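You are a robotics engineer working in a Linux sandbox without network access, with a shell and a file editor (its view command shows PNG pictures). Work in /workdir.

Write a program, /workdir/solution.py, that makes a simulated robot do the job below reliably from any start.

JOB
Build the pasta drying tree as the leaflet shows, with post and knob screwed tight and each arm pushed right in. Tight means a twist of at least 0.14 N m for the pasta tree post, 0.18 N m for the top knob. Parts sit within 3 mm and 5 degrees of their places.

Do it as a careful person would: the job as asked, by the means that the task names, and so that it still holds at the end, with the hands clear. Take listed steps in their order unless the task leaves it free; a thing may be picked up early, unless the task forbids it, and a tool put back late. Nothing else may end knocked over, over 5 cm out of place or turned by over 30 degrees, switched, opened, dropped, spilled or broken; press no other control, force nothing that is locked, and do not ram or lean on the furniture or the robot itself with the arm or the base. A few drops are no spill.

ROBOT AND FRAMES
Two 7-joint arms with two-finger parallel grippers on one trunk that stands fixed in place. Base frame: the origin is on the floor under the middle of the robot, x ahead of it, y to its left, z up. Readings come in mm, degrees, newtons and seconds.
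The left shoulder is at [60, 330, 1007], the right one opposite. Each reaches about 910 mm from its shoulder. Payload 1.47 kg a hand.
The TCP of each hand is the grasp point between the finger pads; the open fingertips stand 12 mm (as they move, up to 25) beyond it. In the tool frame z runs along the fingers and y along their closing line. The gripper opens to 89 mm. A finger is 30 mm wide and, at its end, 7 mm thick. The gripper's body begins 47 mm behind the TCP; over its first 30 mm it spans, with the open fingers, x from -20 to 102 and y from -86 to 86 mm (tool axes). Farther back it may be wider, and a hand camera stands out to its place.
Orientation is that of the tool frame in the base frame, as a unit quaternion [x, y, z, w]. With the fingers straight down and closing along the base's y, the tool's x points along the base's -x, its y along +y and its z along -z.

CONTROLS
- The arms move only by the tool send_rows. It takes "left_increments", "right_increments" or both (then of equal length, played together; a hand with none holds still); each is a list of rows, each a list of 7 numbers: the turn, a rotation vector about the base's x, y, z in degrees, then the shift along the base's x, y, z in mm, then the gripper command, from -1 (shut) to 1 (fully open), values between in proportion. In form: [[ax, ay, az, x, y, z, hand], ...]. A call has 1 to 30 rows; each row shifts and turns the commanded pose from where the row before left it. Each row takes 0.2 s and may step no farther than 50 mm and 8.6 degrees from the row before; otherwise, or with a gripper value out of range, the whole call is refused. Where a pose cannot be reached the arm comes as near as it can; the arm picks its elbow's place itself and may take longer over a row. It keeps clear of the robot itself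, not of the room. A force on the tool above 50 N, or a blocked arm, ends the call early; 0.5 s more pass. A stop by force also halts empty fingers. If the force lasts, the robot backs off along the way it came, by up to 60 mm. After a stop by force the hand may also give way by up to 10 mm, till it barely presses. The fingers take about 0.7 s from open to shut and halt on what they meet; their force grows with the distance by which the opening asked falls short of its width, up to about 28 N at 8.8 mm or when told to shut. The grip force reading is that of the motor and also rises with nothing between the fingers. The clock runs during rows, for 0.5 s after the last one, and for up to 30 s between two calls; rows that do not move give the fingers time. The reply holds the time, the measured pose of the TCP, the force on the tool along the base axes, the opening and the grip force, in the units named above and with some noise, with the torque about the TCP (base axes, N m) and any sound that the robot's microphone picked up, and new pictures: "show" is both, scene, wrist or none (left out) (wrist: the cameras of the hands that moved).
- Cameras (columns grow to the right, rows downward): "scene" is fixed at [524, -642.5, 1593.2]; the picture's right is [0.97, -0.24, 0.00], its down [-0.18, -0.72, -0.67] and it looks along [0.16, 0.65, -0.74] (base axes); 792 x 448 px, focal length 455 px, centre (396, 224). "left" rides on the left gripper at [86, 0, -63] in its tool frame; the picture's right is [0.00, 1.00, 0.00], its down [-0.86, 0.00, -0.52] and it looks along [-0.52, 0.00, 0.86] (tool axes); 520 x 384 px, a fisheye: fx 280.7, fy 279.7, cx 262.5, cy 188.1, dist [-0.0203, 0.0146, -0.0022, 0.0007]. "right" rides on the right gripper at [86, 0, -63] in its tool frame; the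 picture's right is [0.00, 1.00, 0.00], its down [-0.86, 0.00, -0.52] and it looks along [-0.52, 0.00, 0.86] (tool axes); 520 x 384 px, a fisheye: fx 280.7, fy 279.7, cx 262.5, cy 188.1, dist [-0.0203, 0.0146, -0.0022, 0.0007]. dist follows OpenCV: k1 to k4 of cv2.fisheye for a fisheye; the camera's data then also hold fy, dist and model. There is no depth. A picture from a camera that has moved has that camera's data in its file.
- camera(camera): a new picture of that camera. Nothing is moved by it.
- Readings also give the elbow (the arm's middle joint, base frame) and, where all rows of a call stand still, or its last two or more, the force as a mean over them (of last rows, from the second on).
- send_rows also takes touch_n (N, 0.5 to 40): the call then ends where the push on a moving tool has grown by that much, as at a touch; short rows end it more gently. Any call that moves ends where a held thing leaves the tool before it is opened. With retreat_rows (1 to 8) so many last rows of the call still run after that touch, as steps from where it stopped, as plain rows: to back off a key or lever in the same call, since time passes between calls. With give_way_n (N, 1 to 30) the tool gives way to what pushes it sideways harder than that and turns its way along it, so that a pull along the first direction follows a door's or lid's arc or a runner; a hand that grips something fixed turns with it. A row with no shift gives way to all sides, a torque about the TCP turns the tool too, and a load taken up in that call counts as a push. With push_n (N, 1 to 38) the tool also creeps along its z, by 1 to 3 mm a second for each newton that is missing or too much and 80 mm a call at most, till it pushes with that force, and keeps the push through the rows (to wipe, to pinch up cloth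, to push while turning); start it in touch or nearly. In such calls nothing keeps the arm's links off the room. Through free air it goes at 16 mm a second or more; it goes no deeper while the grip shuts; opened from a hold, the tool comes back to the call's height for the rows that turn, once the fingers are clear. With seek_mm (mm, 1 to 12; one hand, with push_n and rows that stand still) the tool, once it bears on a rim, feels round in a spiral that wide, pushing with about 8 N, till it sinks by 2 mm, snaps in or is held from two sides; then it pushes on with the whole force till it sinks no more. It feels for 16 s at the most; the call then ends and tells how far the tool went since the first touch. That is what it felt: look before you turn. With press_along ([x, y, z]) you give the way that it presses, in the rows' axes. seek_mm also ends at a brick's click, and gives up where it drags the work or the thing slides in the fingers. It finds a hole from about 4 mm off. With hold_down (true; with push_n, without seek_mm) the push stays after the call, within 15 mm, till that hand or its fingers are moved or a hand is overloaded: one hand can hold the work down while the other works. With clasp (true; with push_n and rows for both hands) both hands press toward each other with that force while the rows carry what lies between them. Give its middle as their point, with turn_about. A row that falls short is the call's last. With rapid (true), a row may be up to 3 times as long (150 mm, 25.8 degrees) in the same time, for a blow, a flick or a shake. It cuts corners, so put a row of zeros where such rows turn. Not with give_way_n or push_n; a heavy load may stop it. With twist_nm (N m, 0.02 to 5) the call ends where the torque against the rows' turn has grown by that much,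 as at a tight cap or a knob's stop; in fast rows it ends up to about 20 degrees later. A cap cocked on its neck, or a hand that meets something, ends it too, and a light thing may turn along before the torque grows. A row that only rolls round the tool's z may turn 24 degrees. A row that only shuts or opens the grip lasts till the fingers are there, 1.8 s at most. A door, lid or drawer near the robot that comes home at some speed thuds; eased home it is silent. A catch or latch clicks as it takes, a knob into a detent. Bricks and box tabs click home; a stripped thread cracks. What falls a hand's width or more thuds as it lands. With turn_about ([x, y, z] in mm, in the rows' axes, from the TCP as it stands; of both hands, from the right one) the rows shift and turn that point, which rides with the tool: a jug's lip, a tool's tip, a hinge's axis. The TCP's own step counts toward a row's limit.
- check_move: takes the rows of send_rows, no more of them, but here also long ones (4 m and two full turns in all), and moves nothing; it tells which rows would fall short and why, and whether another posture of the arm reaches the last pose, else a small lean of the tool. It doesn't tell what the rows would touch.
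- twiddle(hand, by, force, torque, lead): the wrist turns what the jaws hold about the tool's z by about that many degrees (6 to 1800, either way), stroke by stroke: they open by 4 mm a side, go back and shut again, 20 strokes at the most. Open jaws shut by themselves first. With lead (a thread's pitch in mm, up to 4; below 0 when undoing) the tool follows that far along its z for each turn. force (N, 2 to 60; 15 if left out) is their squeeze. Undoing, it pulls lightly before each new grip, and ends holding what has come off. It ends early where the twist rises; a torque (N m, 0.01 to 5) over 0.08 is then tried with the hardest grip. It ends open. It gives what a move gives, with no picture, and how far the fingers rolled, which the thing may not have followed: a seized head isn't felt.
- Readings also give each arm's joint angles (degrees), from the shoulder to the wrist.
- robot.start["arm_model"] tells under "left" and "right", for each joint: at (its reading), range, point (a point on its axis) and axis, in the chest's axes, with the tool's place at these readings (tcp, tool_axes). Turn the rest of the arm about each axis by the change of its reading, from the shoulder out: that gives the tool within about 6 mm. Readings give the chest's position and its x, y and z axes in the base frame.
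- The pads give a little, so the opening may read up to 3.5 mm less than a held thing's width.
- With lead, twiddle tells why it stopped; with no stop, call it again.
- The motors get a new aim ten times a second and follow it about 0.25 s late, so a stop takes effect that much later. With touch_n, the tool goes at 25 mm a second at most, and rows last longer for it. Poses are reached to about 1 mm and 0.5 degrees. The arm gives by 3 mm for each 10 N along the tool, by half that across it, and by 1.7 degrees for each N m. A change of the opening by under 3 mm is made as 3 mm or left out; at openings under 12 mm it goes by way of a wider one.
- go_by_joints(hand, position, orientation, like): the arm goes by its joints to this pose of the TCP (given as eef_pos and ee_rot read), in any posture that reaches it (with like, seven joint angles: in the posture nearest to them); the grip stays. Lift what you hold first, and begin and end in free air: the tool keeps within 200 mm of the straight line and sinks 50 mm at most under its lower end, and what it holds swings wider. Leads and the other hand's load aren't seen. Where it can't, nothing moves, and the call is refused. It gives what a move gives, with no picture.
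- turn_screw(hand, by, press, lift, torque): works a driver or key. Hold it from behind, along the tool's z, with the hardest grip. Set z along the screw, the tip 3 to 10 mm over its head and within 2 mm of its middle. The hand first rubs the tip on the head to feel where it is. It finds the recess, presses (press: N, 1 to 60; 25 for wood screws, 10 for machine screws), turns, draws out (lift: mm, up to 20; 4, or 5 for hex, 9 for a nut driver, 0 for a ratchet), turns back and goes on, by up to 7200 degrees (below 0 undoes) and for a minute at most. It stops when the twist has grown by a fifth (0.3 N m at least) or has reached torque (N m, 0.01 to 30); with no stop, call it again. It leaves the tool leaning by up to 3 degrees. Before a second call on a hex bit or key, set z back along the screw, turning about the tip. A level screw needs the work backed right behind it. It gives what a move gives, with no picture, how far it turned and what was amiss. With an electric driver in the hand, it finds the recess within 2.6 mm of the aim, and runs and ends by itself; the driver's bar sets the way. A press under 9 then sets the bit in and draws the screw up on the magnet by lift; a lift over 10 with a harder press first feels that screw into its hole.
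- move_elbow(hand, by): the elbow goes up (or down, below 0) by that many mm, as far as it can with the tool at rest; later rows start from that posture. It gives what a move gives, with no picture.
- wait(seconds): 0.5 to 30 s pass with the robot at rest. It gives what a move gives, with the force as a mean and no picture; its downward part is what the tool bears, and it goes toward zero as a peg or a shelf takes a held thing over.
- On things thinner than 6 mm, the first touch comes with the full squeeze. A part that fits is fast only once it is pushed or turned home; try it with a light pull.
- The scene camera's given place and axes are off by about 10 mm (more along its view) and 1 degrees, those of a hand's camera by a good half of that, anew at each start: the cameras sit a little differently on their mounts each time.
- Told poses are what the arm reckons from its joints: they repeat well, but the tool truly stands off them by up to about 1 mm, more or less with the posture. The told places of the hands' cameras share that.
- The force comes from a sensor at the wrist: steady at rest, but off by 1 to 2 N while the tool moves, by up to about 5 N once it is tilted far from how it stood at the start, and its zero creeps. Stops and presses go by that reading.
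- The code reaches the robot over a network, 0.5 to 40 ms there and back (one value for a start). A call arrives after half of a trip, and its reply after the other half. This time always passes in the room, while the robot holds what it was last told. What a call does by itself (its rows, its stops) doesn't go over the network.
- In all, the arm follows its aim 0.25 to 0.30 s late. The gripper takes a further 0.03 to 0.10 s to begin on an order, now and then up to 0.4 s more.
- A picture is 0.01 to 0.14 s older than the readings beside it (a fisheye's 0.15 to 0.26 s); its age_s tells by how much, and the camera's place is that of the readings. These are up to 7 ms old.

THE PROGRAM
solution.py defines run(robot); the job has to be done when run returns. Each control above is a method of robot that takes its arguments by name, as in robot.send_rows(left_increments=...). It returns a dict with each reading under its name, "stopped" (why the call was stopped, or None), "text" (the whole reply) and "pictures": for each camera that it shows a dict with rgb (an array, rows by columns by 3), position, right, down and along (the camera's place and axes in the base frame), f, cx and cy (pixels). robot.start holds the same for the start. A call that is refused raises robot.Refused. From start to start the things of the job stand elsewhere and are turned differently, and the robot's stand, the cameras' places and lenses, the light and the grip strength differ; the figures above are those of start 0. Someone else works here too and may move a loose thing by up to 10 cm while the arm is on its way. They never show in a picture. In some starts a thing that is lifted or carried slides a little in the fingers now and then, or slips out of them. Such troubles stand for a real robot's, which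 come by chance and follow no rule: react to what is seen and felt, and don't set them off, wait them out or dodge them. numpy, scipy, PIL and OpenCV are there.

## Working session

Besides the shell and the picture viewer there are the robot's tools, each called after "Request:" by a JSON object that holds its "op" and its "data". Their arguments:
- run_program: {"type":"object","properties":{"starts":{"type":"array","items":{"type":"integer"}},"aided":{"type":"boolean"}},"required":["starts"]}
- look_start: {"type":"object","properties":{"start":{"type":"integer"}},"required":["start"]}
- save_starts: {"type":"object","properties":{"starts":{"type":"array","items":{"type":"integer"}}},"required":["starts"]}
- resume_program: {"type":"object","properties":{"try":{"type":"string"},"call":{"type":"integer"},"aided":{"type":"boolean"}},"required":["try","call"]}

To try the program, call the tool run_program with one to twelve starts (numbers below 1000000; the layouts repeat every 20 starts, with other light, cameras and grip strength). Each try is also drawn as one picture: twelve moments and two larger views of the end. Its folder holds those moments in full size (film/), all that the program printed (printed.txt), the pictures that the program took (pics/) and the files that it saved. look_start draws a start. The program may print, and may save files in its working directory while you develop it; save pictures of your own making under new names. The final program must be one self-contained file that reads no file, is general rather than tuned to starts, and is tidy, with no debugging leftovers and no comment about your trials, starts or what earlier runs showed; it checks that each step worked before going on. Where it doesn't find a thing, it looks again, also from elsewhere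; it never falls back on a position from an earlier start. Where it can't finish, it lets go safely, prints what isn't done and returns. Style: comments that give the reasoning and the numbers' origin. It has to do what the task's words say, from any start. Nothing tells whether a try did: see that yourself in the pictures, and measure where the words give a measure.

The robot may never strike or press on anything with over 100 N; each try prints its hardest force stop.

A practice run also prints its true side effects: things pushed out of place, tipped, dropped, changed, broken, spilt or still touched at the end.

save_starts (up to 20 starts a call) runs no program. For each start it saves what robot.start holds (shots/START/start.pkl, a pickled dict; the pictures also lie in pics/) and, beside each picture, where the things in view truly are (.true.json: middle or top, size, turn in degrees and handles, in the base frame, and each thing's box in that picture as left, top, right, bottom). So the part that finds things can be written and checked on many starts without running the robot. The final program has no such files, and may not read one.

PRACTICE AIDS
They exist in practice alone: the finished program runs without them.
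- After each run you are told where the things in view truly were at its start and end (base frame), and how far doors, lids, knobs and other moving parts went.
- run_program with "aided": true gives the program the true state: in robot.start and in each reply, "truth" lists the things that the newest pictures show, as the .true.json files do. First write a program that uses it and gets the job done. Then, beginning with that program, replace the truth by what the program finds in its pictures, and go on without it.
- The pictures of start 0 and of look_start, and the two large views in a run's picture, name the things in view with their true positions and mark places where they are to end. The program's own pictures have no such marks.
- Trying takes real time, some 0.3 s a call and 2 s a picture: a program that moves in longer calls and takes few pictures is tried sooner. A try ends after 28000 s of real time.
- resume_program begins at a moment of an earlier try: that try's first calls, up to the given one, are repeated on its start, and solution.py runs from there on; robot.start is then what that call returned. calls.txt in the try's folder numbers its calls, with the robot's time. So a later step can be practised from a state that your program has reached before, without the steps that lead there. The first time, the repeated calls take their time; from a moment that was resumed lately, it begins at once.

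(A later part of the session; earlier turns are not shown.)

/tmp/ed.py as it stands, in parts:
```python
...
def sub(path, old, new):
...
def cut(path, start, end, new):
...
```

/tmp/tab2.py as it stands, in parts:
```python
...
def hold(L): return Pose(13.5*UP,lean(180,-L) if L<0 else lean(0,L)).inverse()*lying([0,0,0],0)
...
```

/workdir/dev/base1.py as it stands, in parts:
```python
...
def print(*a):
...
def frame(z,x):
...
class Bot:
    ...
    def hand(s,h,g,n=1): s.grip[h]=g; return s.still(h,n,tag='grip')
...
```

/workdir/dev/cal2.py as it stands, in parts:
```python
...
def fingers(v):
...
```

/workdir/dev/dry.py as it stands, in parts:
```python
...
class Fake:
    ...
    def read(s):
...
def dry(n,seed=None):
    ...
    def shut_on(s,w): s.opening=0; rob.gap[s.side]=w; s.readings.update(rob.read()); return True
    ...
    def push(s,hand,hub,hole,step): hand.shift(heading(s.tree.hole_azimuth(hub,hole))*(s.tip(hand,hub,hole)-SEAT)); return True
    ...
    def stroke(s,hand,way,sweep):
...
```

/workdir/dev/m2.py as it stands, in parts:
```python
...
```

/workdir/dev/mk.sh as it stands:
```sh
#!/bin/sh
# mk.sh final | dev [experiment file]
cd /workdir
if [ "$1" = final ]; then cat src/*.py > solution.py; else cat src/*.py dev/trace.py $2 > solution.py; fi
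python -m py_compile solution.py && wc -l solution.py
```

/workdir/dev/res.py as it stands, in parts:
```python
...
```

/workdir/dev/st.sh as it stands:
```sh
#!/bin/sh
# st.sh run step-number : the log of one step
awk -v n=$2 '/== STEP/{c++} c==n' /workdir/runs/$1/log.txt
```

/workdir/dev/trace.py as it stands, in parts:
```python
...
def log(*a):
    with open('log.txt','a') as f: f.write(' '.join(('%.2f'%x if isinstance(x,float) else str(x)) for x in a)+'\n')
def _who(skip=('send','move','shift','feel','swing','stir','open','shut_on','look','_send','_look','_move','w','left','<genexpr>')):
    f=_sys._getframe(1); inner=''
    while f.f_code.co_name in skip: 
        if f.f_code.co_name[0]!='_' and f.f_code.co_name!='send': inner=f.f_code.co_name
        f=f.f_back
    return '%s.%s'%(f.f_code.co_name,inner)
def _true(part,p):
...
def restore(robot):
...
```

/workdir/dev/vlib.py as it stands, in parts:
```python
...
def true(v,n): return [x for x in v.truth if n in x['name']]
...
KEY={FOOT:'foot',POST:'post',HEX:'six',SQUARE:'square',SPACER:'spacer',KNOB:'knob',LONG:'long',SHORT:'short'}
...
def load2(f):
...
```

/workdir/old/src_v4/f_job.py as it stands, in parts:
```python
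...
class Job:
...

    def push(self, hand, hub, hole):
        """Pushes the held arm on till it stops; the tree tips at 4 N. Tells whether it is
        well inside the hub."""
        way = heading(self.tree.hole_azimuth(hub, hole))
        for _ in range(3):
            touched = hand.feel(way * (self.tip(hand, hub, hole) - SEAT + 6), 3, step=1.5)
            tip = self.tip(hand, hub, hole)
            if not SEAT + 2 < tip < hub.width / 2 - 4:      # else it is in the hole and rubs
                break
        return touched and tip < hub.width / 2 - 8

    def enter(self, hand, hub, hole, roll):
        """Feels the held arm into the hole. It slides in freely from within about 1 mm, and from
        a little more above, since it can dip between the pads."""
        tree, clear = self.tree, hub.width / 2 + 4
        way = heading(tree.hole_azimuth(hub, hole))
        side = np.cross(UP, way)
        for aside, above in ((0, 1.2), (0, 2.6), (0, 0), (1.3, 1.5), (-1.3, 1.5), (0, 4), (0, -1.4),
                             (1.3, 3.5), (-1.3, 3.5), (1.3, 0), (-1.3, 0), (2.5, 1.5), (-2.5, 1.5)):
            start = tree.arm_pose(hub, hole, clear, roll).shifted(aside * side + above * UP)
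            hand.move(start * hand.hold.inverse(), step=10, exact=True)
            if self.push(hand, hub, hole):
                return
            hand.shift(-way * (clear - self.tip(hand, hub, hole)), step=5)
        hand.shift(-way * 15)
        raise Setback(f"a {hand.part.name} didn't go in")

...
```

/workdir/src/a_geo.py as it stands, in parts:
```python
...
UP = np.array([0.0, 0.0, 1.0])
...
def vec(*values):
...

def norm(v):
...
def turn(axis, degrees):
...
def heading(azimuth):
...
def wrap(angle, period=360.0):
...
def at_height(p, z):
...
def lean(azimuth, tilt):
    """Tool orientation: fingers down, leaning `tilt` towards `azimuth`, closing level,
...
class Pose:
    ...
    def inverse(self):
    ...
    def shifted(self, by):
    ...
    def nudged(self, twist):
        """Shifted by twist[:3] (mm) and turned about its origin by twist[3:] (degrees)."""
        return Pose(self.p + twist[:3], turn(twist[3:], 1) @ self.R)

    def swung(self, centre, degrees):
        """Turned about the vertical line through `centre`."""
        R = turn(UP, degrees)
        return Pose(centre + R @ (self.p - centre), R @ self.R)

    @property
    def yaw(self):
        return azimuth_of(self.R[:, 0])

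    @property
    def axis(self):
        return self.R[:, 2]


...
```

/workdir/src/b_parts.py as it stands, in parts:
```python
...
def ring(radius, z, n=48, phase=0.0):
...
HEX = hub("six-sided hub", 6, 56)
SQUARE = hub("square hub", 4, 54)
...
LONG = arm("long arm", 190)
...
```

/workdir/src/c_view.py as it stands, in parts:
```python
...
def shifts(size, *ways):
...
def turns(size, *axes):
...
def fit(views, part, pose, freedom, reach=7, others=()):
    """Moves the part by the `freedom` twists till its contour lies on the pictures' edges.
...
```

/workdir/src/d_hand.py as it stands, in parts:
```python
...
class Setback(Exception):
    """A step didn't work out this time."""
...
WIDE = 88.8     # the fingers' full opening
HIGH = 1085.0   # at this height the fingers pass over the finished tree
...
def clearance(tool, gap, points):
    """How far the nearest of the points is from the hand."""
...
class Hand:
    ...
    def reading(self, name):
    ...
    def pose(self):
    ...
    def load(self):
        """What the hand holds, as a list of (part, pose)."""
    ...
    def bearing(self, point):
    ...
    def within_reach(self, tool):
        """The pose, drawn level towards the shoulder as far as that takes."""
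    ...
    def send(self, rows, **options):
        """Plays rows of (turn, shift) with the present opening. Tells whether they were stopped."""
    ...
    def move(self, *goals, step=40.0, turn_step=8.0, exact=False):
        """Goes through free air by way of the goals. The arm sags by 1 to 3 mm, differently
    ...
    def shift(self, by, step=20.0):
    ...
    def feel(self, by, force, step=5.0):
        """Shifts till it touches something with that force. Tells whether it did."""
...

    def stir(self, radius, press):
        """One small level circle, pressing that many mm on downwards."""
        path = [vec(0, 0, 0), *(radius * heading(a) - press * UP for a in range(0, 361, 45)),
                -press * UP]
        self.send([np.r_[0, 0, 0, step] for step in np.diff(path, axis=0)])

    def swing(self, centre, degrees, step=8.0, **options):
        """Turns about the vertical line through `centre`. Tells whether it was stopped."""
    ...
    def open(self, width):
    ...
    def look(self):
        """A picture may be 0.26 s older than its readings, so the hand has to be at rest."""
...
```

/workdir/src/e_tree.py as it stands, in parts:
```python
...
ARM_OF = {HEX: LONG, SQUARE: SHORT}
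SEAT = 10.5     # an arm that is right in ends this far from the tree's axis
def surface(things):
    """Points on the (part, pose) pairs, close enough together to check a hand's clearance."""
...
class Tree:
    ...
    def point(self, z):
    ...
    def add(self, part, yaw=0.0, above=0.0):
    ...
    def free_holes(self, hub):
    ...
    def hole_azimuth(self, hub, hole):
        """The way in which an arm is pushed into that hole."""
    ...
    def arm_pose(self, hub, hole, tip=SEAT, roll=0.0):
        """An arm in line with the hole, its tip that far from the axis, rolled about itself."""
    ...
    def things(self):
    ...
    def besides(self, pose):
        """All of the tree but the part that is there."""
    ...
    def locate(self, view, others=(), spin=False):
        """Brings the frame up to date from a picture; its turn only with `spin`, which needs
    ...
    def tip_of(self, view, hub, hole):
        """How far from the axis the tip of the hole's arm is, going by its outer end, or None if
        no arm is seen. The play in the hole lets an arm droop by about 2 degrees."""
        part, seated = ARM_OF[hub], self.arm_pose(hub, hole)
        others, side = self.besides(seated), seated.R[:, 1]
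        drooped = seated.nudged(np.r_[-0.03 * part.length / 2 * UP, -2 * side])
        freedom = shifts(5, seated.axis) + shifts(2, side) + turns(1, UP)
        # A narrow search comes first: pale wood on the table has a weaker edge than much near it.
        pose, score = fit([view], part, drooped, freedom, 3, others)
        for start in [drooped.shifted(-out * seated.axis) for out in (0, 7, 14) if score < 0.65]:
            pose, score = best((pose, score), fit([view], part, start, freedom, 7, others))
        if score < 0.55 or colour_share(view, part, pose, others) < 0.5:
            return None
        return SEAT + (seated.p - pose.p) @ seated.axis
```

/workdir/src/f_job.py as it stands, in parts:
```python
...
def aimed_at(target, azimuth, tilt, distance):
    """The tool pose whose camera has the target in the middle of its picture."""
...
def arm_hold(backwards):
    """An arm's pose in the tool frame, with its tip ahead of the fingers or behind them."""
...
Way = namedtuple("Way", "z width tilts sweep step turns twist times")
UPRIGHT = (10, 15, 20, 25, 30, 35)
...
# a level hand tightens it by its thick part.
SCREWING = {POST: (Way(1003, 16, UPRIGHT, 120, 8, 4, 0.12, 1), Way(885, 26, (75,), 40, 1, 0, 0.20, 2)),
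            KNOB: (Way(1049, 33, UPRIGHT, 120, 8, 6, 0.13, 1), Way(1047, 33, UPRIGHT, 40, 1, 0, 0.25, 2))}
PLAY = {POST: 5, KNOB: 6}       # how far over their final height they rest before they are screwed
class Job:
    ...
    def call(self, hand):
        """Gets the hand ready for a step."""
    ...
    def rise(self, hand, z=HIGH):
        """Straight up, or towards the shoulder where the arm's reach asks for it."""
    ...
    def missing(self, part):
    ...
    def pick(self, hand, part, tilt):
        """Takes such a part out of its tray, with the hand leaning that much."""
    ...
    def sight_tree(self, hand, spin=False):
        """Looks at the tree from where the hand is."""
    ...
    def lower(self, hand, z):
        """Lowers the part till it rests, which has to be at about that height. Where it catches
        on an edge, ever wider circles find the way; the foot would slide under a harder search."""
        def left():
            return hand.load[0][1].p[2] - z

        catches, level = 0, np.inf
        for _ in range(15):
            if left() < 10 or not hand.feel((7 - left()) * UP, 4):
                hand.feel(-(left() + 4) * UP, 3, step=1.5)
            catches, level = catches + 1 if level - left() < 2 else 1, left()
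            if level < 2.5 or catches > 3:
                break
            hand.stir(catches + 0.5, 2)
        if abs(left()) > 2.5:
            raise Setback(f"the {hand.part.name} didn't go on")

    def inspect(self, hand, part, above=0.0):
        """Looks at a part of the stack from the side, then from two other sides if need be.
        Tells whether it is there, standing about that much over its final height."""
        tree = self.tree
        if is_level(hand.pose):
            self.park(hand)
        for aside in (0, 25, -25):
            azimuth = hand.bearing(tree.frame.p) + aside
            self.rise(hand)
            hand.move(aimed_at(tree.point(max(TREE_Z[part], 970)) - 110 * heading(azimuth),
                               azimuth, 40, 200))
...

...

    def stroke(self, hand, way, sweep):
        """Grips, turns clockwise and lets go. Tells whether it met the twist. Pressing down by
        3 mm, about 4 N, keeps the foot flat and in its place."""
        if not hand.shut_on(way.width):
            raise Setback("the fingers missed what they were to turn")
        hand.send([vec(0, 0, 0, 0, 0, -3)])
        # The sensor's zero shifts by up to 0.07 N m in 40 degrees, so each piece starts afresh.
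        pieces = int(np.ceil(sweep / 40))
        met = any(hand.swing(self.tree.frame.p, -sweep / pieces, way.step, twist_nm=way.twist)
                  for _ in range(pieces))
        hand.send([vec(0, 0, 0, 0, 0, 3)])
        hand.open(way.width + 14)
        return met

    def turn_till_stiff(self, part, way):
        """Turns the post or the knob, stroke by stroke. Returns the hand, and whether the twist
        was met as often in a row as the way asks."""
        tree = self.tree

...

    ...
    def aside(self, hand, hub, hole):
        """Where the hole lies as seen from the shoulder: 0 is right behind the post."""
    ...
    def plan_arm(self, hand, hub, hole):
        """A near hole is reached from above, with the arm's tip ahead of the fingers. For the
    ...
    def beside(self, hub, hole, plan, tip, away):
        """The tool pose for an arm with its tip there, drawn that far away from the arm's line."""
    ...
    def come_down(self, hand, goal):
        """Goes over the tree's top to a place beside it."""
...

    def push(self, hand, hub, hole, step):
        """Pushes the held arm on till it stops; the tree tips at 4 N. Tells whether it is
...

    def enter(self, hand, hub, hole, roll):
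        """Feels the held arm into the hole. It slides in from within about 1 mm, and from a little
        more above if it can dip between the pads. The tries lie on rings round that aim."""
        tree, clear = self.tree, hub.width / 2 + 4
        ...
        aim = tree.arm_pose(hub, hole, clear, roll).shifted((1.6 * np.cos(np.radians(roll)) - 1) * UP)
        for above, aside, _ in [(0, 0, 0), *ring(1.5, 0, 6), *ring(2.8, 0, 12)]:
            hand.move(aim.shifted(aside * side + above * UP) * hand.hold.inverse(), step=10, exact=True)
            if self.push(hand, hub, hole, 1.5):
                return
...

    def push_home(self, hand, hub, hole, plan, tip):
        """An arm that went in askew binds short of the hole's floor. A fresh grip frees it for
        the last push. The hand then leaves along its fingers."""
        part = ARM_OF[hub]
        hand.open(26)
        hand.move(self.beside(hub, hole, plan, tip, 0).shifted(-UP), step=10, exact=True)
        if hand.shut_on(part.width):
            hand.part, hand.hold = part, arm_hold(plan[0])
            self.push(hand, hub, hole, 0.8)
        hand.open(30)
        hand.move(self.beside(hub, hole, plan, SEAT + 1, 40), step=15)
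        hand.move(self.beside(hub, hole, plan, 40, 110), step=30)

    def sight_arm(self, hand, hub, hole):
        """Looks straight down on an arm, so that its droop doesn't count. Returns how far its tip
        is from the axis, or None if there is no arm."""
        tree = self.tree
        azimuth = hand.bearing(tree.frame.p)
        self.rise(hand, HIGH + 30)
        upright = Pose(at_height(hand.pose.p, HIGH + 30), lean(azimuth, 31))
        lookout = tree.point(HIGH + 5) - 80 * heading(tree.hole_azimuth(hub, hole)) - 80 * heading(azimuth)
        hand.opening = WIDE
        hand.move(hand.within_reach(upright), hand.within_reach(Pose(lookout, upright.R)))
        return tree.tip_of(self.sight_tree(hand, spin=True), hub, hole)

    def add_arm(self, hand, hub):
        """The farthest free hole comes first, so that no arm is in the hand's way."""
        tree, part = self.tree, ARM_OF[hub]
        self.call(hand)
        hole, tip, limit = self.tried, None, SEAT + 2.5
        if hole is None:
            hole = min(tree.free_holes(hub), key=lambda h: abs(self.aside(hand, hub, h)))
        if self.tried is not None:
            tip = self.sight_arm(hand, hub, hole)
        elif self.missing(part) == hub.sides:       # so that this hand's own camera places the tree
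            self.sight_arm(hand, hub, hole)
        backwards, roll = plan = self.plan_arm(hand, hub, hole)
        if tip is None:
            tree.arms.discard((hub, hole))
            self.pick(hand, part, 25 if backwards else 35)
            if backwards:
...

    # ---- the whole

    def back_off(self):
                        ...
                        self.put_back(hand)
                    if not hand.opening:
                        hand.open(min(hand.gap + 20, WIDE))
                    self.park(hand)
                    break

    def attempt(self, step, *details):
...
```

Request:
{"op": "resume_program", "data": {"try": "034_start0", "call": 708, "aided": true}}

```text
start 0: the program ran to its end; ended at 1117 s after 151 calls; force stops 0; side effects: pasta long is still touched; picture: runs/035_start0/film.png
truly, at the start (base frame, mm): pasta tree foot middle [699.0, 87.0, 761.0], turned -164.0 degrees; six-sided hub middle [596.0, -115.0, 757.0], turned -89.0 degrees; long drying arm middle [678.0, 526.0, 761.0], turned -1.0 degrees; long drying arm middle [677.0, 491.0, 761.0], turned -1.0 degrees; long drying arm middle [676.0, 456.0, 761.0], turned -1.0 degrees; long drying arm middle [676.0, 421.0, 761.0], turned -1.0 degrees; long drying arm middle [675.0, 386.0, 761.0], turned -1.0 degrees; long drying arm middle [674.0, 351.0, 761.0], turned -1.0 degrees; square hub middle [696.0, -113.0, 757.0], turned -89.0 degrees; short drying arm middle [632.0, -210.0, 761.0], turned 1.0 degrees; short drying arm middle [633.0, -245.0, 761.0], turned 1.0 degrees; short drying arm middle [634.0, -280.0, 761.0], turned 1.0 degrees; short drying arm middle [634.0, -315.0, 761.0], turned 1.0 degrees; spacer sleeve middle [791.0, -112.0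, 766.0], turned -89.0 degrees; pasta tree post middle [673.0, 304.0, 766.0], turned -91.0 degrees; top knob middle [792.0, -202.0, 761.0], turned -89.0 degrees
truly, at the end (base frame, mm): pasta tree foot middle [630.0, 57.0, 761.0], turned -161.0 degrees; six-sided hub middle [630.0, 57.0, 931.0], turned -60.0 degrees; long drying arm middle [678.0, 526.0, 761.0], turned -1.0 degrees; long drying arm middle [677.0, 491.0, 761.0], turned -1.0 degrees; long drying arm middle [676.0, 456.0, 761.0], turned -1.0 degrees; long drying arm middle [676.0, 421.0, 761.0], turned -1.0 degrees; long drying arm middle [675.0, 386.0, 761.0], turned -1.0 degrees; long drying arm middle [754.0, 53.0, 932.0], turned -2.0 degrees; square hub middle [631.0, 57.0, 1002.0], turned -90.0 degrees; short drying arm middle [632.0, -210.0, 761.0], turned 1.0 degrees; short drying arm middle [633.0, -245.0, 761.0], turned 1.0 degrees; short drying arm middle [634.0, -280.0, 761.0], turned 1.0 degrees; short drying arm middle [634.0, -315.0, 761.0], turned 1.0 degrees; spacer sleeve middle [631.0, 57.0, 967.0], turned -11.0 degrees; pasta tree post middle [630.0, 57.0, 898.0], turned -104.0 degrees; top knob middle [630.0, 57.0, 1032.0], turned -79.0 degrees
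A 26.7/26.7/26.7 17.5/17.5/17.5 16.1/16.1/16.1 28.4/28.4/28.4 26.3/26.3/26.3
B 26.9/26.6/25.4 17.2/17.2/17.2 16.2/16.2/16.2 27.0/25.7/17.7 26.4/26.1/16.3
C 27.0/25.6/18.7 17.2/17.2/17.2 17.3/17.3/17.3 27.2/26.7/16.2 26.4/25.4/16.8
E 27.6/26.3/18.0 26.4/17.4/17.4 16.8/16.8/16.8 28.4/26.9/24.8 28.3/17.7/17.4
F 17.5/17.5/17.5 28.0/26.6/17.4 27.5/26.7/17.1 29.9/28.7/28.6 30.4/29.5/22.7
```

```bash
cd /workdir && cat > /tmp/e1.py <<'E'
def experiment(robot):
    j=restore(robot); tree=j.tree; hand=j.left if j.left.part else j.right
    hub=HEX if hand.part is LONG else SQUARE
    hole=min(tree.free_holes(hub),key=lambda h:abs(j.aside(hand,hub,h)))
    backwards,roll=plan=j.plan_arm(hand,hub,hole)
    hand.move(j.beside(hub,hole,plan,50,35),j.beside(hub,hole,plan,42,0),step=25)
    clear=hub.width/2+4; way=heading(tree.hole_azimuth(hub,hole)); side=np.cross(UP,way)
    aim=tree.arm_pose(hub,hole,clear,roll).shifted((1.6*np.cos(np.radians(roll))-1)*UP)
    def tip(): return j.tip(hand,hub,hole)
    def poke(f=3,step=1.5): hand.feel(way*(tip()-17),f,step); return tip()
    def about(): return (hand.load[0][1].p-hand.pose.p).tolist()
    def twist(deg,press):
        hand.send([np.r_[0,0,0,press*way]]+[np.r_[way*deg/2*s,0,0,0] for s in (1,1,-1,-1,-1,-1,1,1)],turn_about=about())
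    def drill(step,deg):
        n=int((tip()-17)/step)
        hand.send([np.r_[way*deg*(1 if (i+2)%8<4 else -1),way*step] for i in range(n)],turn_about=about(),touch_n=3); return tip()
    rng=np.random.default_rng(1); O=[vec(-0.4,1.3)+1.3*heading(a)[:2] for a in range(0,360,45)]
    for a,u in O:
        out=[]
        for name in 'CG':
            hand.move(aim.shifted(a*side+u*UP)*hand.hold.inverse(),step=10,exact=True)
            t=[poke() if name=='C' else drill(0.7,2.5)]
            while t[-1]>20 and len(t)<4:
                if name=='C': twist(6,1.0); t.append(poke())
                else: t.append(drill(0.4,2.5))
            out+=[name,np.array(t)]
            hand.shift(-way*(clear-tip()),step=4)
        hand.look(); x=_true(HEX,tree.frame.p)
        log('RESULT',a,u,*out); print('%.1f %.1f'%(a,u),*out,x and x['centre'])
E
python dev/res.py 034_start0 064 /tmp/e1.py
```

```text
1711 solution.py
['LOOK 064_add_arm t917 call 708']
```

Request:
{"op": "resume_program", "data": {"try": "034_start0", "call": 708, "aided": true}}

```text
start 0: the program ran to its end; ended at 1074 s after 108 calls; force stops 0; side effects: pasta long is still touched; picture: runs/036_start0/film.png
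truly, at the start (base frame, mm): pasta tree foot middle [699.0, 87.0, 761.0], turned -164.0 degrees; six-sided hub middle [596.0, -115.0, 757.0], turned -89.0 degrees; long drying arm middle [678.0, 526.0, 761.0], turned -1.0 degrees; long drying arm middle [677.0, 491.0, 761.0], turned -1.0 degrees; long drying arm middle [676.0, 456.0, 761.0], turned -1.0 degrees; long drying arm middle [676.0, 421.0, 761.0], turned -1.0 degrees; long drying arm middle [675.0, 386.0, 761.0], turned -1.0 degrees; long drying arm middle [674.0, 351.0, 761.0], turned -1.0 degrees; square hub middle [696.0, -113.0, 757.0], turned -89.0 degrees; short drying arm middle [632.0, -210.0, 761.0], turned 1.0 degrees; short drying arm middle [633.0, -245.0, 761.0], turned 1.0 degrees; short drying arm middle [634.0, -280.0, 761.0], turned 1.0 degrees; short drying arm middle [634.0, -315.0, 761.0], turned 1.0 degrees; spacer sleeve middle [791.0, -112.0, 766.0], turned -89.0 degrees; pasta tree post middle [673.0, 304.0, 766.0], turned -91.0 degrees; top knob middle [792.0, -202.0, 761.0], turned -89.0 degrees
truly, at the end (base frame, mm): pasta tree foot middle [628.0, 52.0, 761.0], turned -162.0 degrees; six-sided hub middle [628.0, 52.0, 931.0], turned -61.0 degrees; long drying arm middle [678.0, 526.0, 761.0], turned -1.0 degrees; long drying arm middle [677.0, 491.0, 761.0], turned -1.0 degrees; long drying arm middle [676.0, 456.0, 761.0], turned -1.0 degrees; long drying arm middle [676.0, 421.0, 761.0], turned -1.0 degrees; long drying arm middle [675.0, 386.0, 761.0], turned -1.0 degrees; long drying arm middle [754.0, 51.0, 930.0], turned -1.0 degrees; square hub middle [628.0, 52.0, 1002.0], turned -91.0 degrees; short drying arm middle [632.0, -210.0, 761.0], turned 1.0 degrees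; short drying arm middle [633.0, -245.0, 761.0], turned 1.0 degrees; short drying arm middle [634.0, -280.0, 761.0], turned 1.0 degrees; short drying arm middle [634.0, -315.0, 761.0], turned 1.0 degrees; spacer sleeve middle [628.0, 52.0, 967.0], turned -12.0 degrees; pasta tree post middle [628.0, 52.0, 898.0], turned -105.0 degrees; top knob middle [628.0, 52.0, 1032.0], turned -80.0 degrees
0.9 1.3 C [25.9 17.2] G [17.2] [628.0, 53.0, 931.0]
0.5 2.2 C [26.8 16.5] G [17.4] [628.0, 53.0, 931.0]
-0.4 2.6 C [26.9 16.9] G [24.4 21.3 16.9] [628.0, 52.0, 931.0]
-1.3 2.2 C [27.1 16.8] G [18.2] [628.0, 52.0, 931.0]
-1.7 1.3 C [17.] G [17.2] [628.0, 52.0, 931.0]
-1.3 0.4 C [26.7 17.7] G [17.3] [628.0, 52.0, 931.0]
-0.4 0.0 C [27.  17.5] G [27.2 17. ] [628.0, 52.0, 931.0]
0.5 0.4 C [26.6 16.2] G [25.1 17.3] [628.0, 52.0, 931.0]
```

```bash
cd /workdir && dev/st.sh 034_start4 21 | awk '/push.feel/{p=1} p' | grep -v "enter\." | cut -c1-420; dev/st.sh 034_start4 22 | grep TRUE | tail -2 | cut -c1-420;  python dev/m2.py 034_start4/$(dev/st.sh 034_start4 21 | grep sight_arm | grep LOOK | tail -1 | cut -c6-8)
```

```text
   push.feel r t1579 [ 638.5  -47.9 1015. ] az90.3 F [-0.3 -0.3 -0.7] Tz-0.02 g9.6 J 0 15 21 102 34 39 -98 STOP stopped in row 7 (right hand): the force on the tool changed
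   push.feel r t1586 [ 639.   -48.7 1016.5] az89.9 F [-0.3 -0.8 -0.8] Tz-0.01 g9.6 J 0 15 21 102 34 40 -98 STOP stopped in row 8 (right hand): the force on the tool changed
   push.feel r t1590 [ 637.6  -38.8 1015.5] az90.2 F [ 2.2  1.4 -1.9] Tz-0.13 g9.6 J 0 16 22 101 34 39 -97 STOP stopped in row 12 (right hand): the force on the tool change
   push.feel r t1592 [ 637.3  -36.1 1015.7] az90.4 F [ 0.9  1.  -1.6] Tz-0.06 g9.6 J 1 16 21 101 33 39 -97 STOP stopped in row 5 (right hand): the force on the tool changed
   push_home.open r t1593 [ 637.3  -36.3 1015.9] az90.4 F [ 0.1 -0.1 -0.3] Tz-0.02 g25.6 J 1 16 21 101 33 39 -97 
   push_home.move r t1594 [ 638.4  -37.2 1014. ] az90.1 F [ 0.3  0.3 -0.7] Tz-0.01 g25.6 J 0 16 22 101 34 38 -98 
   push_home.move r t1595 [ 638.7  -36.2 1014. ] az90.1 F [ 0.1  0.2 -0.5] Tz-0.02 g25.6 J 1 16 22 101 34 38 -97 
   push_home.shut_on r t1596 [ 638.6  -36.  1014.4] az90.4 F [-0.7  0.6  0.5] Tz0.00 g10.0 J 1 16 21 101 33 39 -97 
   push.feel r t1597 [ 638.4  -35.7 1014.5] az90.4 F [0.  0.  0.1] Tz-0.02 g10.0 J 1 16 21 101 33 39 -97 STOP stopped in row 4 (right hand): the force on the tool changed
   push_home.open r t1598 [ 637.9  -35.6 1013.8] az90.3 F [ 0.1  0.2 -0.4] Tz-0.02 g29.6 J 1 16 22 101 33 39 -97 
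   push_home.move r t1600 [ 626.1  -35.8 1052.4] az90.3 F [-0.1  0.2 -0.6] Tz-0.04 g29.6 J 0 12 21 100 32 43 -94 
   push_home.move r t1601 [ 603.9  -64.1 1119.6] az90.1 F [-0.2  0.  -0.8] Tz-0.04 g29.6 J -1 5 20 98 33 53 -92 
   sight_arm.move r t1603 [ 576.   -79.4 1089.5] az32.7 F [-0.1  0.1 -0.6] Tz-0.04 g88.8 J 4 -4 20 113 8 40 -13 
LOOK 109_sight_arm t1604 call 1222
   TRUE foot [641  44 761] y-64 t0; six- [642  44 931] y-59 t0; L r105.0 z928 y1; L r106.2 z928 y-60; L r106.7 z928 y-120; L r105.2 z928 y61; L r106.3 z927 y-59; L r107.0 z928 y-1; squa [ 642   44 1002] y-90 t0; S r79.0 z999 y2; S r79.0 z999 y89; S r81.0 z999 y91; spac [642  44 967] y-74 t0; post [641  44 898] y-97 t0; top  [ 641   44 1032] y-75 t0;
   locate True by [-0.2  1. ] -0.1 err [1.4 0.6] -0.7 s 0.76
   ARM tip 9.07 true 13.51
   TRUE foot [641  44 761] y-64 t0; six- [642  44 931] y-59 t0; L r105.0 z928 y1; L r106.2 z928 y-60; L r106.7 z928 y-120; L r105.2 z928 y61; L r106.3 z927 y-59; L r107.0 z928 y-1; squa [ 642   44 1002] y-90 t0; S r79.0 z999 y2; S r79.0 z999 y89; S r81.0 z999 y91; S r107.0 z1130 y0; spac [642  44 967] y-74 t0; post [641  44 898] y-97 t0; top  [ 641   44 1032] y-75 t0;
   TRUE foot [641  45 761] y-65 t0; six- [641  45 931] y-60 t0; L r106.0 z928 y0; L r105.7 z928 y-60; L r106.7 z928 y-121; L r105.7 z928 y60; L r106.2 z927 y-60; L r106.0 z928 y-2; squa [ 641   45 1002] y-90 t0; S r79.0 z999 y1; S r79.0 z999 y89; S r82.0 z999 y90; S r78.0 z999 y0; spac [641  45 967] y-74 t0; post [641  45 898] y-98 t0; top  [ 641   45 1032] y-75 t0;
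[ 610.83  -59.47 1183.06] [642.41  44.62 740.  ] [(np.float64(7.5), 1.0), (np.float64(26.1), 0.71), (np.float64(26.1), 0.71)] [642.05 190.08 997.62]
[ 610.83  -59.47 1183.06] [642.41  44.62 740.  ] [(np.float64(8.7), 0.35), (np.float64(15.6), 0.35), (np.float64(22.3), 0.56)] [787.87  44.99 997.62]
[ 610.83  -59.47 1183.06] [642.41  44.62 740.  ] [(np.float64(13.9), 0.93), (np.float64(13.9), 0.99), (np.float64(27.4), 0.42)] [ 642.78 -100.84  997.62]
```

View /workdir/v/a.png

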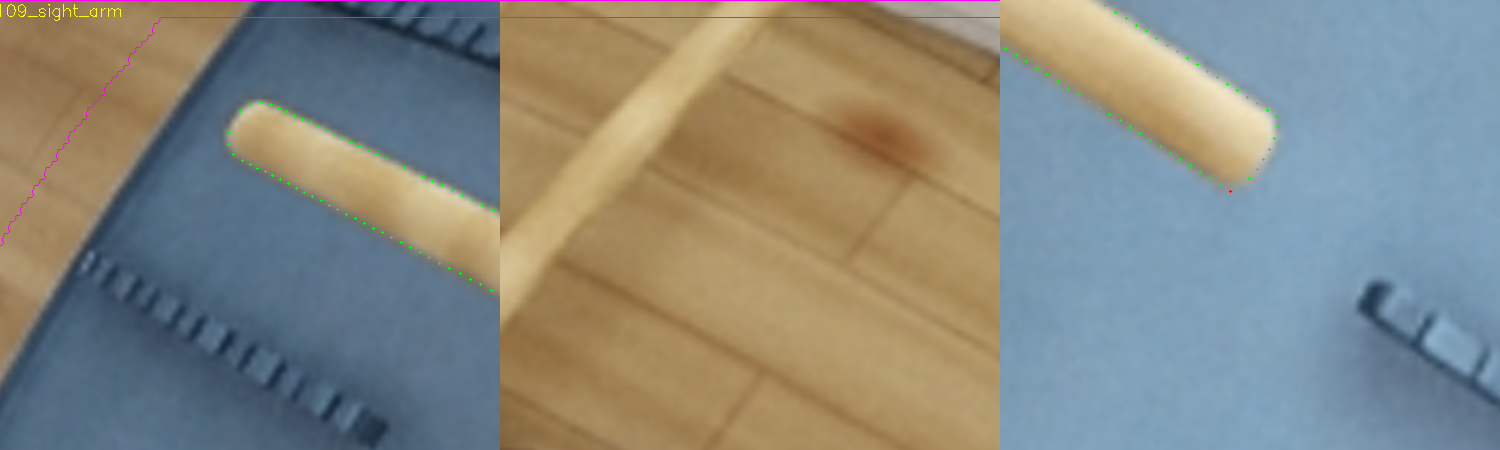

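```bash
cd /workdir && for s in 0 4 7 8 11 12 13 14 15 16; do echo "$s $(grep TRUE runs/034_start$s/log.txt | tail -1 | grep -oE '[LS] r[0-9.]+' | tr '\n' ' ')"; done; cat /tmp/ed.py; for s in 0 4 7 8 11 12 13 14 15 16; do echo "$s post $(dev/st.sh 034_start$s 3 | grep -c 'stroke.shut') knob $(dev/st.sh 034_start$s 10 | grep -c 'stroke.shut')"; done
```

```text
0 L r106.0 L r106.5 L r106.9 L r106.2 L r105.6 L r106.3 S r79.1 S r78.2 S r79.0 S r78.0 
4 L r106.0 L r105.7 L r106.7 L r105.7 L r106.2 L r106.0 S r79.0 S r79.0 S r82.0 S r78.0 
7 L r105.0 L r106.2 L r105.7 L r106.7 L r106.5 L r107.0 S r79.0 S r79.0 S r78.0 S r78.0 
8 L r106.0 L r107.0 L r105.2 L r107.5 L r105.0 L r106.1 S r79.1 S r79.0 S r78.0 S r79.0 
11 L r105.8 L r106.0 L r105.9 L r106.2 L r106.6 L r105.9 S r78.8 
12 L r106.0 L r106.3 L r105.6 L r106.6 L r105.8 L r106.0 S r79.0 S r79.0 S r78.0 S r78.0 
13 L r106.0 L r104.8 L r106.1 L r106.3 L r107.1 L r107.2 S r79.0 S r79.0 S r79.0 S r78.0 
14 L r106.9 L r105.6 L r107.2 L r105.0 L r106.5 L r106.4 S r78.9 
15 L r106.1 L r106.6 L r106.3 L r105.6 L r105.6 L r106.3 S r78.6 
16 L r106.0 L r105.7 L r106.2 L r107.0 L r105.7 L r106.3 S r78.0 S r79.0 S r78.0 S r79.0 
import re
def sub(path, old, new):
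    s=open(path).read(); assert s.count(old)==1,(path,old,s.count(old)); open(path,'w').write(s.replace(old,new))
def cut(path, start, end, new):
    s=open(path).read(); assert s.count(start)==1,(start,s.count(start)); i=s.index(start); j=len(s) if end is None else s.index(end,i); open(path,'w').write(s[:i]+new+s[j:])
E='/workdir/src/e_tree.py'; F='/workdir/src/f_job.py'; D='/workdir/src/d_hand.py'; C='/workdir/src/c_view.py'
0 post 15 knob 20
4 post 15 knob 21
7 post 15 knob 21
8 post 14 knob 21
11 post 15 knob 21
12 post 14 knob 21
13 post 15 knob 21
14 post 15 knob 22
15 post 15 knob 21
16 post 15 knob 21
```

```bash
cd /workdir && cat > dev/t5.py <<'E'
# t5.py glob... : tip_of on saved top views, also with the model's seat moved in by 4 mm
exec(open('/workdir/dev/vlib.py').read())
from multiprocessing import Pool
def cands(t,v,hub,hole,off):
    part,seated=ARM_OF[hub],t.arm_pose(hub,hole); others,side=t.besides(seated),seated.R[:,1]
    drooped=seated.nudged(np.r_[-0.03*part.length/2*UP,-2*side]).shifted(off*seated.axis)
    fr=shifts(5,seated.axis)+shifts(2,side)+turns(1,UP)
    tip=lambda p:SEAT+(seated.p-p.p)@seated.axis
    p0,s0=fit([v],part,drooped,fr[1:],7,others)
    R=[fit([v],part,p0.shifted(-o*seated.axis),fr,3,others) for o in (0,3,6,9,12,15)]
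    return [(tip(p),s) for p,s in R]
def one(f):
    v=load2(f); t=v.tree
    if not t.arms or not t.locate(v,spin=True): return []
    hub=HEX if v.side=='left' else SQUARE
    H=[h for g,h in t.arms if g is hub]
    if not H: return []
    hole=min(H,key=lambda h:norm((t.arm_pose(hub,h).p-v.eye.p)[:2]))
    x=min(true(v,KEY[ARM_OF[hub]]),key=lambda x:norm(t.arm_pose(hub,hole).p-x['centre'])); h=true(v,KEY[hub])[0]
    tt=norm((vec(*x['centre'])-h['centre'])[:2])-ARM_OF[hub].length/2
    if tt>30: return []
    return [(f,hub is SQUARE and abs(wrap(t.hole_azimuth(hub,hole),180))<25,tt,off,cands(t,v,hub,hole,off)) for off in (0,4)]
F=[f for g in sys.argv[1:] for f in sorted(glob.glob('runs/'+g+'/*sight_arm.pkl'))]
with Pool(8) as P: R=sum(P.map(one,F),[])
pickle.dump(R,open('/tmp/t5.pk','wb'))
for bias in (0,0.01,0.02):
  for off in (0,4):
    E=[]
    for f,merged,tt,o,c in R:
        if o!=off or merged: continue
        tip,s=max(c,key=lambda x:x[1]-bias*abs(x[0]+off-SEAT)); E.append((tip-tt,s))
    E=np.array(E); print(bias,off,len(E),'err',np.sort(E[:,0])[[0,1,2,3,len(E)//2,-6,-5,-4,-3,-2,-1]],'s',np.sort(E[:,1])[:6])
E
python dev/t5.py '034_start*' '033_start*'
```

```text
0 0 96 err [-2.94 -2.85 -2.71 -2.43 -0.68  0.7   0.79  0.96  1.28  5.14  8.05] s [0.65 0.65 0.66 0.66 0.67 0.69]
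0 4 96 err [-5.57 -5.06 -4.87 -2.88 -0.69  0.59  0.7   0.78  0.98  1.27  6.83] s [0.33 0.65 0.65 0.65 0.65 0.67]
0.01 0 96 err [-2.92 -2.85 -2.71 -2.43 -0.69  0.44  0.6   0.7   0.79  0.92  1.28] s [0.64 0.65 0.66 0.66 0.67 0.69]
0.01 4 96 err [-5.57 -5.29 -5.06 -4.87 -0.7   0.44  0.58  0.7   0.78  0.98  1.27] s [0.32 0.65 0.65 0.65 0.65 0.67]
0.02 0 96 err [-2.92 -2.85 -2.71 -2.43 -0.69  0.44  0.6   0.7   0.79  0.92  1.28] s [0.64 0.65 0.66 0.66 0.67 0.69]
0.02 4 96 err [-5.57 -5.29 -5.06 -4.87 -0.7   0.44  0.58  0.7   0.78  0.98  1.27] s [0.32 0.65 0.65 0.65 0.65 0.67]
```

```bash
cd /workdir && mkdir -p old/src_v5 && cp src/* old/src_v5/ && cat > /tmp/p1.py <<'E'
exec(open('/tmp/ed.py').read())
cut(E,"        # A narrow search comes first","        if score < 0.55 or colour",'''        drooped, _ = fit([view], part, drooped, freedom[1:], 7, others)      # the flanks first
        # Pale wood on the table has a weaker end than some edges beyond it. So the searches for
        # it are narrow, and each mm further out has to fit a little better.
        fits = [fit([view], part, drooped.shifted(-out * seated.axis), freedom, 3, others)
                for out in range(0, 16, 3)]
        pose, score = max(fits, key=lambda f: f[1] - 0.01 * norm(f[0].p - drooped.p))
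''')
sub(D,'''    @property
    def load(self):''','''    @property
    def twist(self):
        return self.reading("torque")[2]

    @property
    def load(self):''')
sub(D,'''    def stir(self, radius, press):''','''    def worm(self, way, length, force, sense):
        """Feels its way along the held arm's line, half a mm a row, rolling the arm by 5 degrees
        to either side. Tells whether it touched something with that force."""
        rows = [np.r_[way * sense * (2.5 if (i + 2) % 8 < 4 else -2.5), way * 0.5]
                for i in range(int(np.clip(2 * length, 4, 30)))]
        return self.send(rows, turn_about=(self.pose.R @ self.hold.p).tolist(), touch_n=force)

    def stir(self, radius, press):''')
cut(F,"        catches, level = 0, np.inf","    def inspect(",'''        start, catches, level = hand.pose, 0, np.inf
        for _ in range(15):
            if left() < 10 or not hand.feel((7 - left()) * UP, 4):
                hand.feel(-(left() + 7) * UP, 3, step=1.5)
            catches, level = catches + 1 if level - left() < 2 else 1, left()
            if level < 2.5 or catches > 3:
                break
            hand.stir(catches + 0.5, 2)
        # The post's place in the fingers is known to 2.5 mm; on its hole's rim it is 6 too high.
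        if not -6 < left() < 4:
            hand.move(start, step=10)
            raise Setback(f"the {hand.part.name} didn't go on")

''')
cut(F,"    def stroke(self","    def turn_till_stiff",'''    def stroke(self, hand, way, sweep):
        """Grips, turns clockwise and lets go. Tells whether it met the twist. Pressing down by
        3 mm, about 4 N, keeps the foot flat and in its place."""
        zero = hand.twist
        if not hand.shut_on(way.width):
            raise Setback("the fingers missed what they were to turn")
        hand.send([vec(0, 0, 0, 0, 0, -3)])
        # The sensor's zero shifts as the hand turns, by up to 0.015 N m a degree if it is level.
        # So each piece starts afresh, and a stop only counts if the free hand reads as before.
        pieces = int(np.ceil(sweep / 40))
        met = any(hand.swing(self.tree.frame.p, -sweep / pieces, way.step, twist_nm=way.twist)
                  for _ in range(pieces))
        hand.send([vec(0, 0, 0, 0, 0, 3)])
        hand.open(way.width + 14)
        return met and hand.twist - zero < 0.05

''')
sub(F,'''Way(1003, 16, UPRIGHT, 120, 8, 4, 0.12, 1)''','''Way(1003, 16, UPRIGHT, 120, 8, 4, 0.12, 2)''')
sub(F,'''Way(1049, 33, UPRIGHT, 120, 8, 6, 0.13, 1)''','''Way(1049, 33, UPRIGHT, 120, 8, 6, 0.13, 2)''')
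cut(F,"    def push(self","    def enter(",'''    def push(self, hand, hub, hole):
        """Pushes the held arm on till it goes no further; the tree tips at 4 N. Unless it is
        rolled, an arm catches in the hole's mouth. Tells whether it is well inside the hub."""
        way, tip = heading(self.tree.hole_azimuth(hub, hole)), self.tip(hand, hub, hole)
        for count in range(6):
            touched = hand.worm(way, tip - SEAT + 10, 3, (-1) ** count)
            before, tip = tip, self.tip(hand, hub, hole)
            if before - tip < 1:
                break
        return touched and tip < hub.width / 2 - 8

''')
sub(F,'''        """Feels the held arm into the hole. It slides in from within about 1 mm, and from a little
        more above if it can dip between the pads. The tries lie on rings round that aim."""''','''        """Feels the held arm into the hole. It slides in from within about 1.5 mm, and from a little
        more above if it can dip between the pads. The tries lie on rings round that aim."""''')
sub(F,"*ring(1.5, 0, 6), *ring(2.8, 0, 12)]","*ring(1.8, 0, 5), *ring(3.6, 0, 9)]")
sub(F,"self.push(hand, hub, hole, 1.5)","self.push(hand, hub, hole)")
cut(F,"    def push_home(","    # ---- the whole",'''    def push_home(self, hand, hub, hole, plan, tip):
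        """An arm that went in askew binds short of the hole's floor. A fresh grip frees it for
        the last push. The hand then leaves along its fingers. Tells whether it felt the floor."""
        part = ARM_OF[hub]
        hand.open(26)
        hand.move(self.beside(hub, hole, plan, tip, 0).shifted(-UP), step=10, exact=True)
        home = hand.shut_on(part.width)
        if home:
            hand.part, hand.hold = part, arm_hold(plan[0])
            home = self.push(hand, hub, hole)
        hand.open(30)
        hand.move(self.beside(hub, hole, plan, SEAT + 1, 40), step=15)
        hand.move(self.beside(hub, hole, plan, 40, 110), step=30)
        return home

    def look_down(self, hand, hub, hole, aside=50):
        """Looks straight down on an arm's place, so that its droop doesn't count. The camera is
        that far off its line, to the shoulder's side, lest it merge with an arm beneath."""
        tree = self.tree
        azimuth, way = hand.bearing(tree.frame.p), heading(tree.hole_azimuth(hub, hole))
        side = np.cross(UP, way) * np.copysign(1, self.aside(hand, hub, hole))
        self.rise(hand, HIGH + 30)
        upright = Pose(at_height(hand.pose.p, HIGH + 30), lean(azimuth, 31))
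        lookout = aimed_at(tree.point(1000) - 80 * way + aside * side, azimuth, 31, 190)
        hand.opening = WIDE
        hand.move(hand.within_reach(upright), hand.within_reach(lookout))
        return self.sight_tree(hand, spin=True)

    def sight_arm(self, hand, hub, hole):
        """How far the tip of the hole's arm is from the axis, or None if no arm is seen."""
        for aside in (50, -50):
            tip = self.tree.tip_of(self.look_down(hand, hub, hole, aside), hub, hole)
            if tip is not None:
                return tip
        return None

    def insert(self, hand, hub, hole, plan):
        """Fetches an arm and puts it into the hole. Ends holding it."""
        tree, part = self.tree, ARM_OF[hub]
        backwards, roll = plan
        self.pick(hand, part, 25 if backwards else 35)
        if backwards:
            hand.hold = hand.hold * Pose([0, 0, 0], turn([1, 0, 0], 180))
        # From here the camera sees the hub past the fingers.
        tip = -part.length / 2 - 25 if backwards else 40
        self.come_down(hand, self.beside(hub, hole, plan, tip, 130))
        # This slanting view is good to 2 mm only, the one from above to 1.
        before = tree.frame
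        self.sight_tree(hand)
        if norm(tree.frame.p - before.p) < 4:
            tree.frame = before
        self.tried = hole
        hand.move(self.beside(hub, hole, plan, 50, 35), self.beside(hub, hole, plan, 42, 0), step=25)
        self.enter(hand, hub, hole, roll)
        hand.origin = None
        tree.arms.add((hub, hole))

    def add_arm(self, hand, hub):
        """The farthest free hole comes first, so that no arm is in the hand's way."""
        tree, part = self.tree, ARM_OF[hub]
        self.call(hand)
        hole, tip = self.tried, None
        if hole is None:
            hole = min(tree.free_holes(hub), key=lambda h: abs(self.aside(hand, hub, h)))
            if self.missing(part) == hub.sides:     # so that this hand's own camera places the tree
                self.look_down(hand, hub, hole)
        else:
            tip = self.sight_arm(hand, hub, hole)
        plan = self.plan_arm(hand, hub, hole)
        if tip is not None:
            tree.arms.add((hub, hole))
        if (hub, hole) not in tree.arms:
            self.insert(hand, hub, hole, plan)
            tip = self.tip(hand, hub, hole)
        # The eye is good to about 2 mm. If it still doubts, three pushes to the floor outweigh it.
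        for count in range(3):
            if not hand.part:
                hand.opening = 26
                self.come_down(hand, self.beside(hub, hole, plan, 40, 110))
                hand.move(self.beside(hub, hole, plan, tip or SEAT, 40), step=25)
            felt = self.push_home(hand, hub, hole, plan, tip or SEAT)
            tip = self.sight_arm(hand, hub, hole)
            if tip is None and not felt:
                tree.arms.discard((hub, hole))
                break
            if tip is not None and tip < SEAT + 2 or felt and count == 2:
                return
        raise Setback(f"a {part.name} isn't right in")

''')
sub(F,'''                    if not hand.opening:
                        hand.open(min(hand.gap + 20, WIDE))
''','''                    if not hand.opening:
                        hand.open(min(hand.gap + 20, WIDE))
                    if self.tree and clearance(hand.pose, hand.gap, surface(self.tree.things())) < 15:
                        hand.shift(-60 * hand.pose.axis)
''')
E
python /tmp/p1.py && cat dev/dry.py | head -80; cat dev/dall.sh
```

```text
# kinematic dry run of the real Job code: python dev/dry.py starts... [v]
import sys,pickle,json,glob,os
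sys.path.insert(0,'/workdir/dev')
from kin import Kin
exec(''.join(open(f).read() for f in sorted(glob.glob('/workdir/src/*.py'))))
np.set_printoptions(precision=0,suppress=True,linewidth=200)
exec(os.environ.get('SET',''))
KEY={FOOT:'foot',POST:'post',HEX:'six',SQUARE:'square',SPACER:'spacer',KNOB:'knob',LONG:'long',SHORT:'short'}
VERB='v' in sys.argv
def who():
    f=sys._getframe(2)
    while f.f_code.co_name in('send','send_rows','move','shift','feel','swing','open','<genexpr>','play'): f=f.f_back
    return f.f_code.co_name
class Fake:
    class Refused(Exception): pass
    def __init__(s,n):
        st=pickle.load(open(f'/workdir/shots/{n}/start.pkl','rb')); s.K={h:Kin(st,h) for h in(LEFT,RIGHT)}
        s.q={h:np.array(st[h+'_joint angles']) for h in s.K}; s.gap={h:88.8 for h in s.K}; s.start=s.read(); s.job=None; s.stat={}
    def read(s):
        r={'stopped':None}
        for h,k in s.K.items():
            x,R,P,A=k.fk(s.q[h]); r.update({h+'_eef_pos':x,h+'_ee_rot':Rotation.from_matrix(R).as_quat(),h+'_joint angles':s.q[h],h+'_finger_gap':s.gap[h]})
        return r
    def note(s,key,v,w,q):
        if key not in s.stat or v<s.stat[key][0]: s.stat[key]=(v,w,q.copy())
    def go_by_joints(s,hand,position,orientation,like):
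        s.q[hand],e=s.K[hand].ik(np.array(position),Rotation.from_quat(orientation).as_matrix(),like); assert e<1; return s.read()
    def move_elbow(s,hand,by):
        x,R,_,_=s.K[hand].fk(s.q[hand]); q=s.q[hand].copy()
        for _ in range(30): q[2]*=.8; q,e=s.K[hand].ik(x,R,q)
        s.q[hand]=q; return s.read()
    def send_rows(s,turn_about=None,**k):
        h=LEFT if 'left_increments' in k else RIGHT; kin=s.K[h]; q=s.q[h]; x,R,_,_=kin.fk(q); w=who(); hand=getattr(s.job,h)
        rows=np.array(k[h+'_increments']); P=surface(s.job.tree.things()) if s.job.tree else []
        if hand.opening: s.gap[h]=hand.opening
        c=None if turn_about is None else x+turn_about
        for row in rows:
            if not row[:6].any(): continue
            q0=q; n=2
            for _ in range(n):
                Q=turn(row[:3],1/n); R=Q@R; x=x+row[3:6]/n if c is None else c+Q@(x-c)
                q,e=kin.ik(x,R,q,it=6,margin=0)
            X,_,PP,A=kin.fk(q); Jm=np.vstack([np.cross(A,X-PP).T,200*A.T]); tool=Pose(x,R)
            s.note('err',-e,w,q); s.note('limit',np.minimum(q-kin.rng[:,0],kin.rng[:,1]-q)[[0,1,2,4,5,6]].min(),w,q); s.note('J4',q[3],w,q)
            s.note('sv',np.linalg.svd(Jm)[1][-1],w,q); s.note('speed',-np.abs(q-q0).max(),w,q)
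            if len(P):
                s.note('hand',clearance(tool,s.gap[h],P) if w not in('lower','stroke','turn_till_stiff','place_tree','grip_stack','push_home','push','align_hubs') else 99,w,q)
                links=np.vstack([np.linspace(PP[3],PP[4],8),np.linspace(PP[4],PP[6],4)])
                s.note('links',np.linalg.norm(links[:,None]-P[::5],axis=2).min()-55,w,q); s.note('linkz',links[:,2].min()-55-740,w,q)
                if hand.part in(LONG,SHORT) and w not in('push','enter'):
                    rod=(tool*hand.hold)(np.outer(np.linspace(hand.part.low,hand.part.high,25),UP)); s.note('rod',np.linalg.norm(rod[:,None]-P,axis=2).min()-5,w,q)
        s.q[h]=q
        if VERB and rows[:,:6].any(): print('     ',w,h[0],x,q)
        return s.read()
def dry(n,seed=None):
    global find,refit,free_spot
    rob=Fake(n); job=rob.job=Job(rob); tr=json.load(open(f'/workdir/shots/{n}/pics/000_scene.true.json'))['things']; loose={}
    rs=np.random.RandomState(seed or 0)
    for p,k in KEY.items():
        X=[x for x in tr if k in x['name']]
        loose[p]=[lying(at_height(x['centre'],766 if p is POST else 761),x['yaw']+(90 if p is POST else 0)) if p in(POST,LONG,SHORT) else standing(x['centre'],x['yaw']+(90 if p is HEX else 0)) for x in X]
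        if not X: return print(n,'lacks',k)
    loose[FOOT][0].p[2]=740
    if loose[POST][0].axis[0]<0: loose[POST][0]=lying(loose[POST][0].p,azimuth_of(-loose[POST][0].axis))
    find=lambda view,kind,*a: loose[kind]
    refit=lambda view,part,pose:(pose,1)
    gap=(loose[POST][0].p[1]+loose[HEX][0].p[1])/2
    free_spot=lambda *a: vec(max(640,loose[LONG][0].p[0]-80),np.clip(40,gap-35,gap+35),740)
    Hand.look=lambda s:None
    def shut_on(s,w): s.opening=0; rob.gap[s.side]=w; s.readings.update(rob.read()); return True
    Hand.shut_on=shut_on
    def take(s,hand,part,pose,*a):
        r=take0(s,hand,part,pose,*a); loose[part].remove(pose); return r
    Job.take=take
    def calibrate(s,hand):
        foot=loose[FOOT][0]; hand.move(Pose([560,120*hand.sign,1060],lean(0,31)))
        for azimuth,tilt,distance,aside in ((-35,50,300,(0,70)),(0,20,260,(-40,0)),(35,45,300,(0,-70)),(0,45,230,(20,0))):
            azimuth+=hand.bearing(foot.p); hand.move(aimed_at(standing(foot.p,azimuth)(vec(*aside,28)),azimuth,tilt,distance))
        return foot,None
    Job.calibrate=calibrate; Job.sight_tree=lambda *a,**k:None; Tree.tip_of=lambda *a:11
#!/bin/sh
cd /workdir
(python dev/dry.py 0 1 2 3 4 5 6 7 8 9 > /tmp/d1 2>&1 & python dev/dry.py 10 11 12 13 14 15 16 17 18 19 > /tmp/d2 2>&1; wait)
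cat /tmp/d1 /tmp/d2 | wc -l; cat /tmp/d1 /tmp/d2 | sed 's/  */ /g' | cut -c1-170 | head -${1:-25}
```

```bash
cd /workdir && python - <<'E'
exec(open('/tmp/ed.py').read())
sub(F,"side = np.cross(UP, way) * np.copysign","side = np.cross(way, UP) * np.copysign")
sub('dev/trace.py',"'swing','stir','open'","'swing','stir','worm','open'")
sub('dev/dry.py',"'feel','swing','open'","'feel','swing','worm','open'")
E
sed -n 80,120p dev/dry.py
```

```text
    Job.calibrate=calibrate; Job.sight_tree=lambda *a,**k:None; Tree.tip_of=lambda *a:11
    Tree.height_of=lambda s,view,part:s.pose_of(part).p[2]; Tree.turn_of=lambda *a:0; Tree.locate=lambda *a,**k:True
    def lower(s,hand,z): hand.shift((z-hand.load[0][1].p[2])*UP,step=10)
    Job.lower=lower
    def push(s,hand,hub,hole,step): hand.shift(heading(s.tree.hole_azimuth(hub,hole))*(s.tip(hand,hub,hole)-SEAT)); return True
    Job.push=push
    done=[0]
    def stroke(s,hand,way,sweep):
        stroke0(s,hand,way,sweep); done[0]+=sweep
        if way.width==33 and way.step<2: s.tree.frame=standing(s.tree.frame.p+[2,2,0],s.tree.frame.yaw-4)
        return done[0]>1400
    Job.stroke=stroke
    worst={}
    for name,step,*a in job.steps():
        rob.stat={}; done[0]=0
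        if VERB: print('==',name)
        try: job.tried=None; step(*a)
        except Setback as e: print(n,name,'SETBACK',e,rob.q); job.back_off()
        lim=dict(err=-1,limit=12,J4=35,sv=12,speed=-40,hand=8,links=30,linkz=0,rod=6)
        bad=[f'{k} {v:.0f} {w} {q}' for k,(v,w,q) in rob.stat.items() if v<lim[k]]
        if bad: print(n,name,'|',' | '.join(bad))
take0,stroke0=Job.take,Job.stroke
for n in sys.argv[1:]:
    if n!='v': dry(int(n))
```

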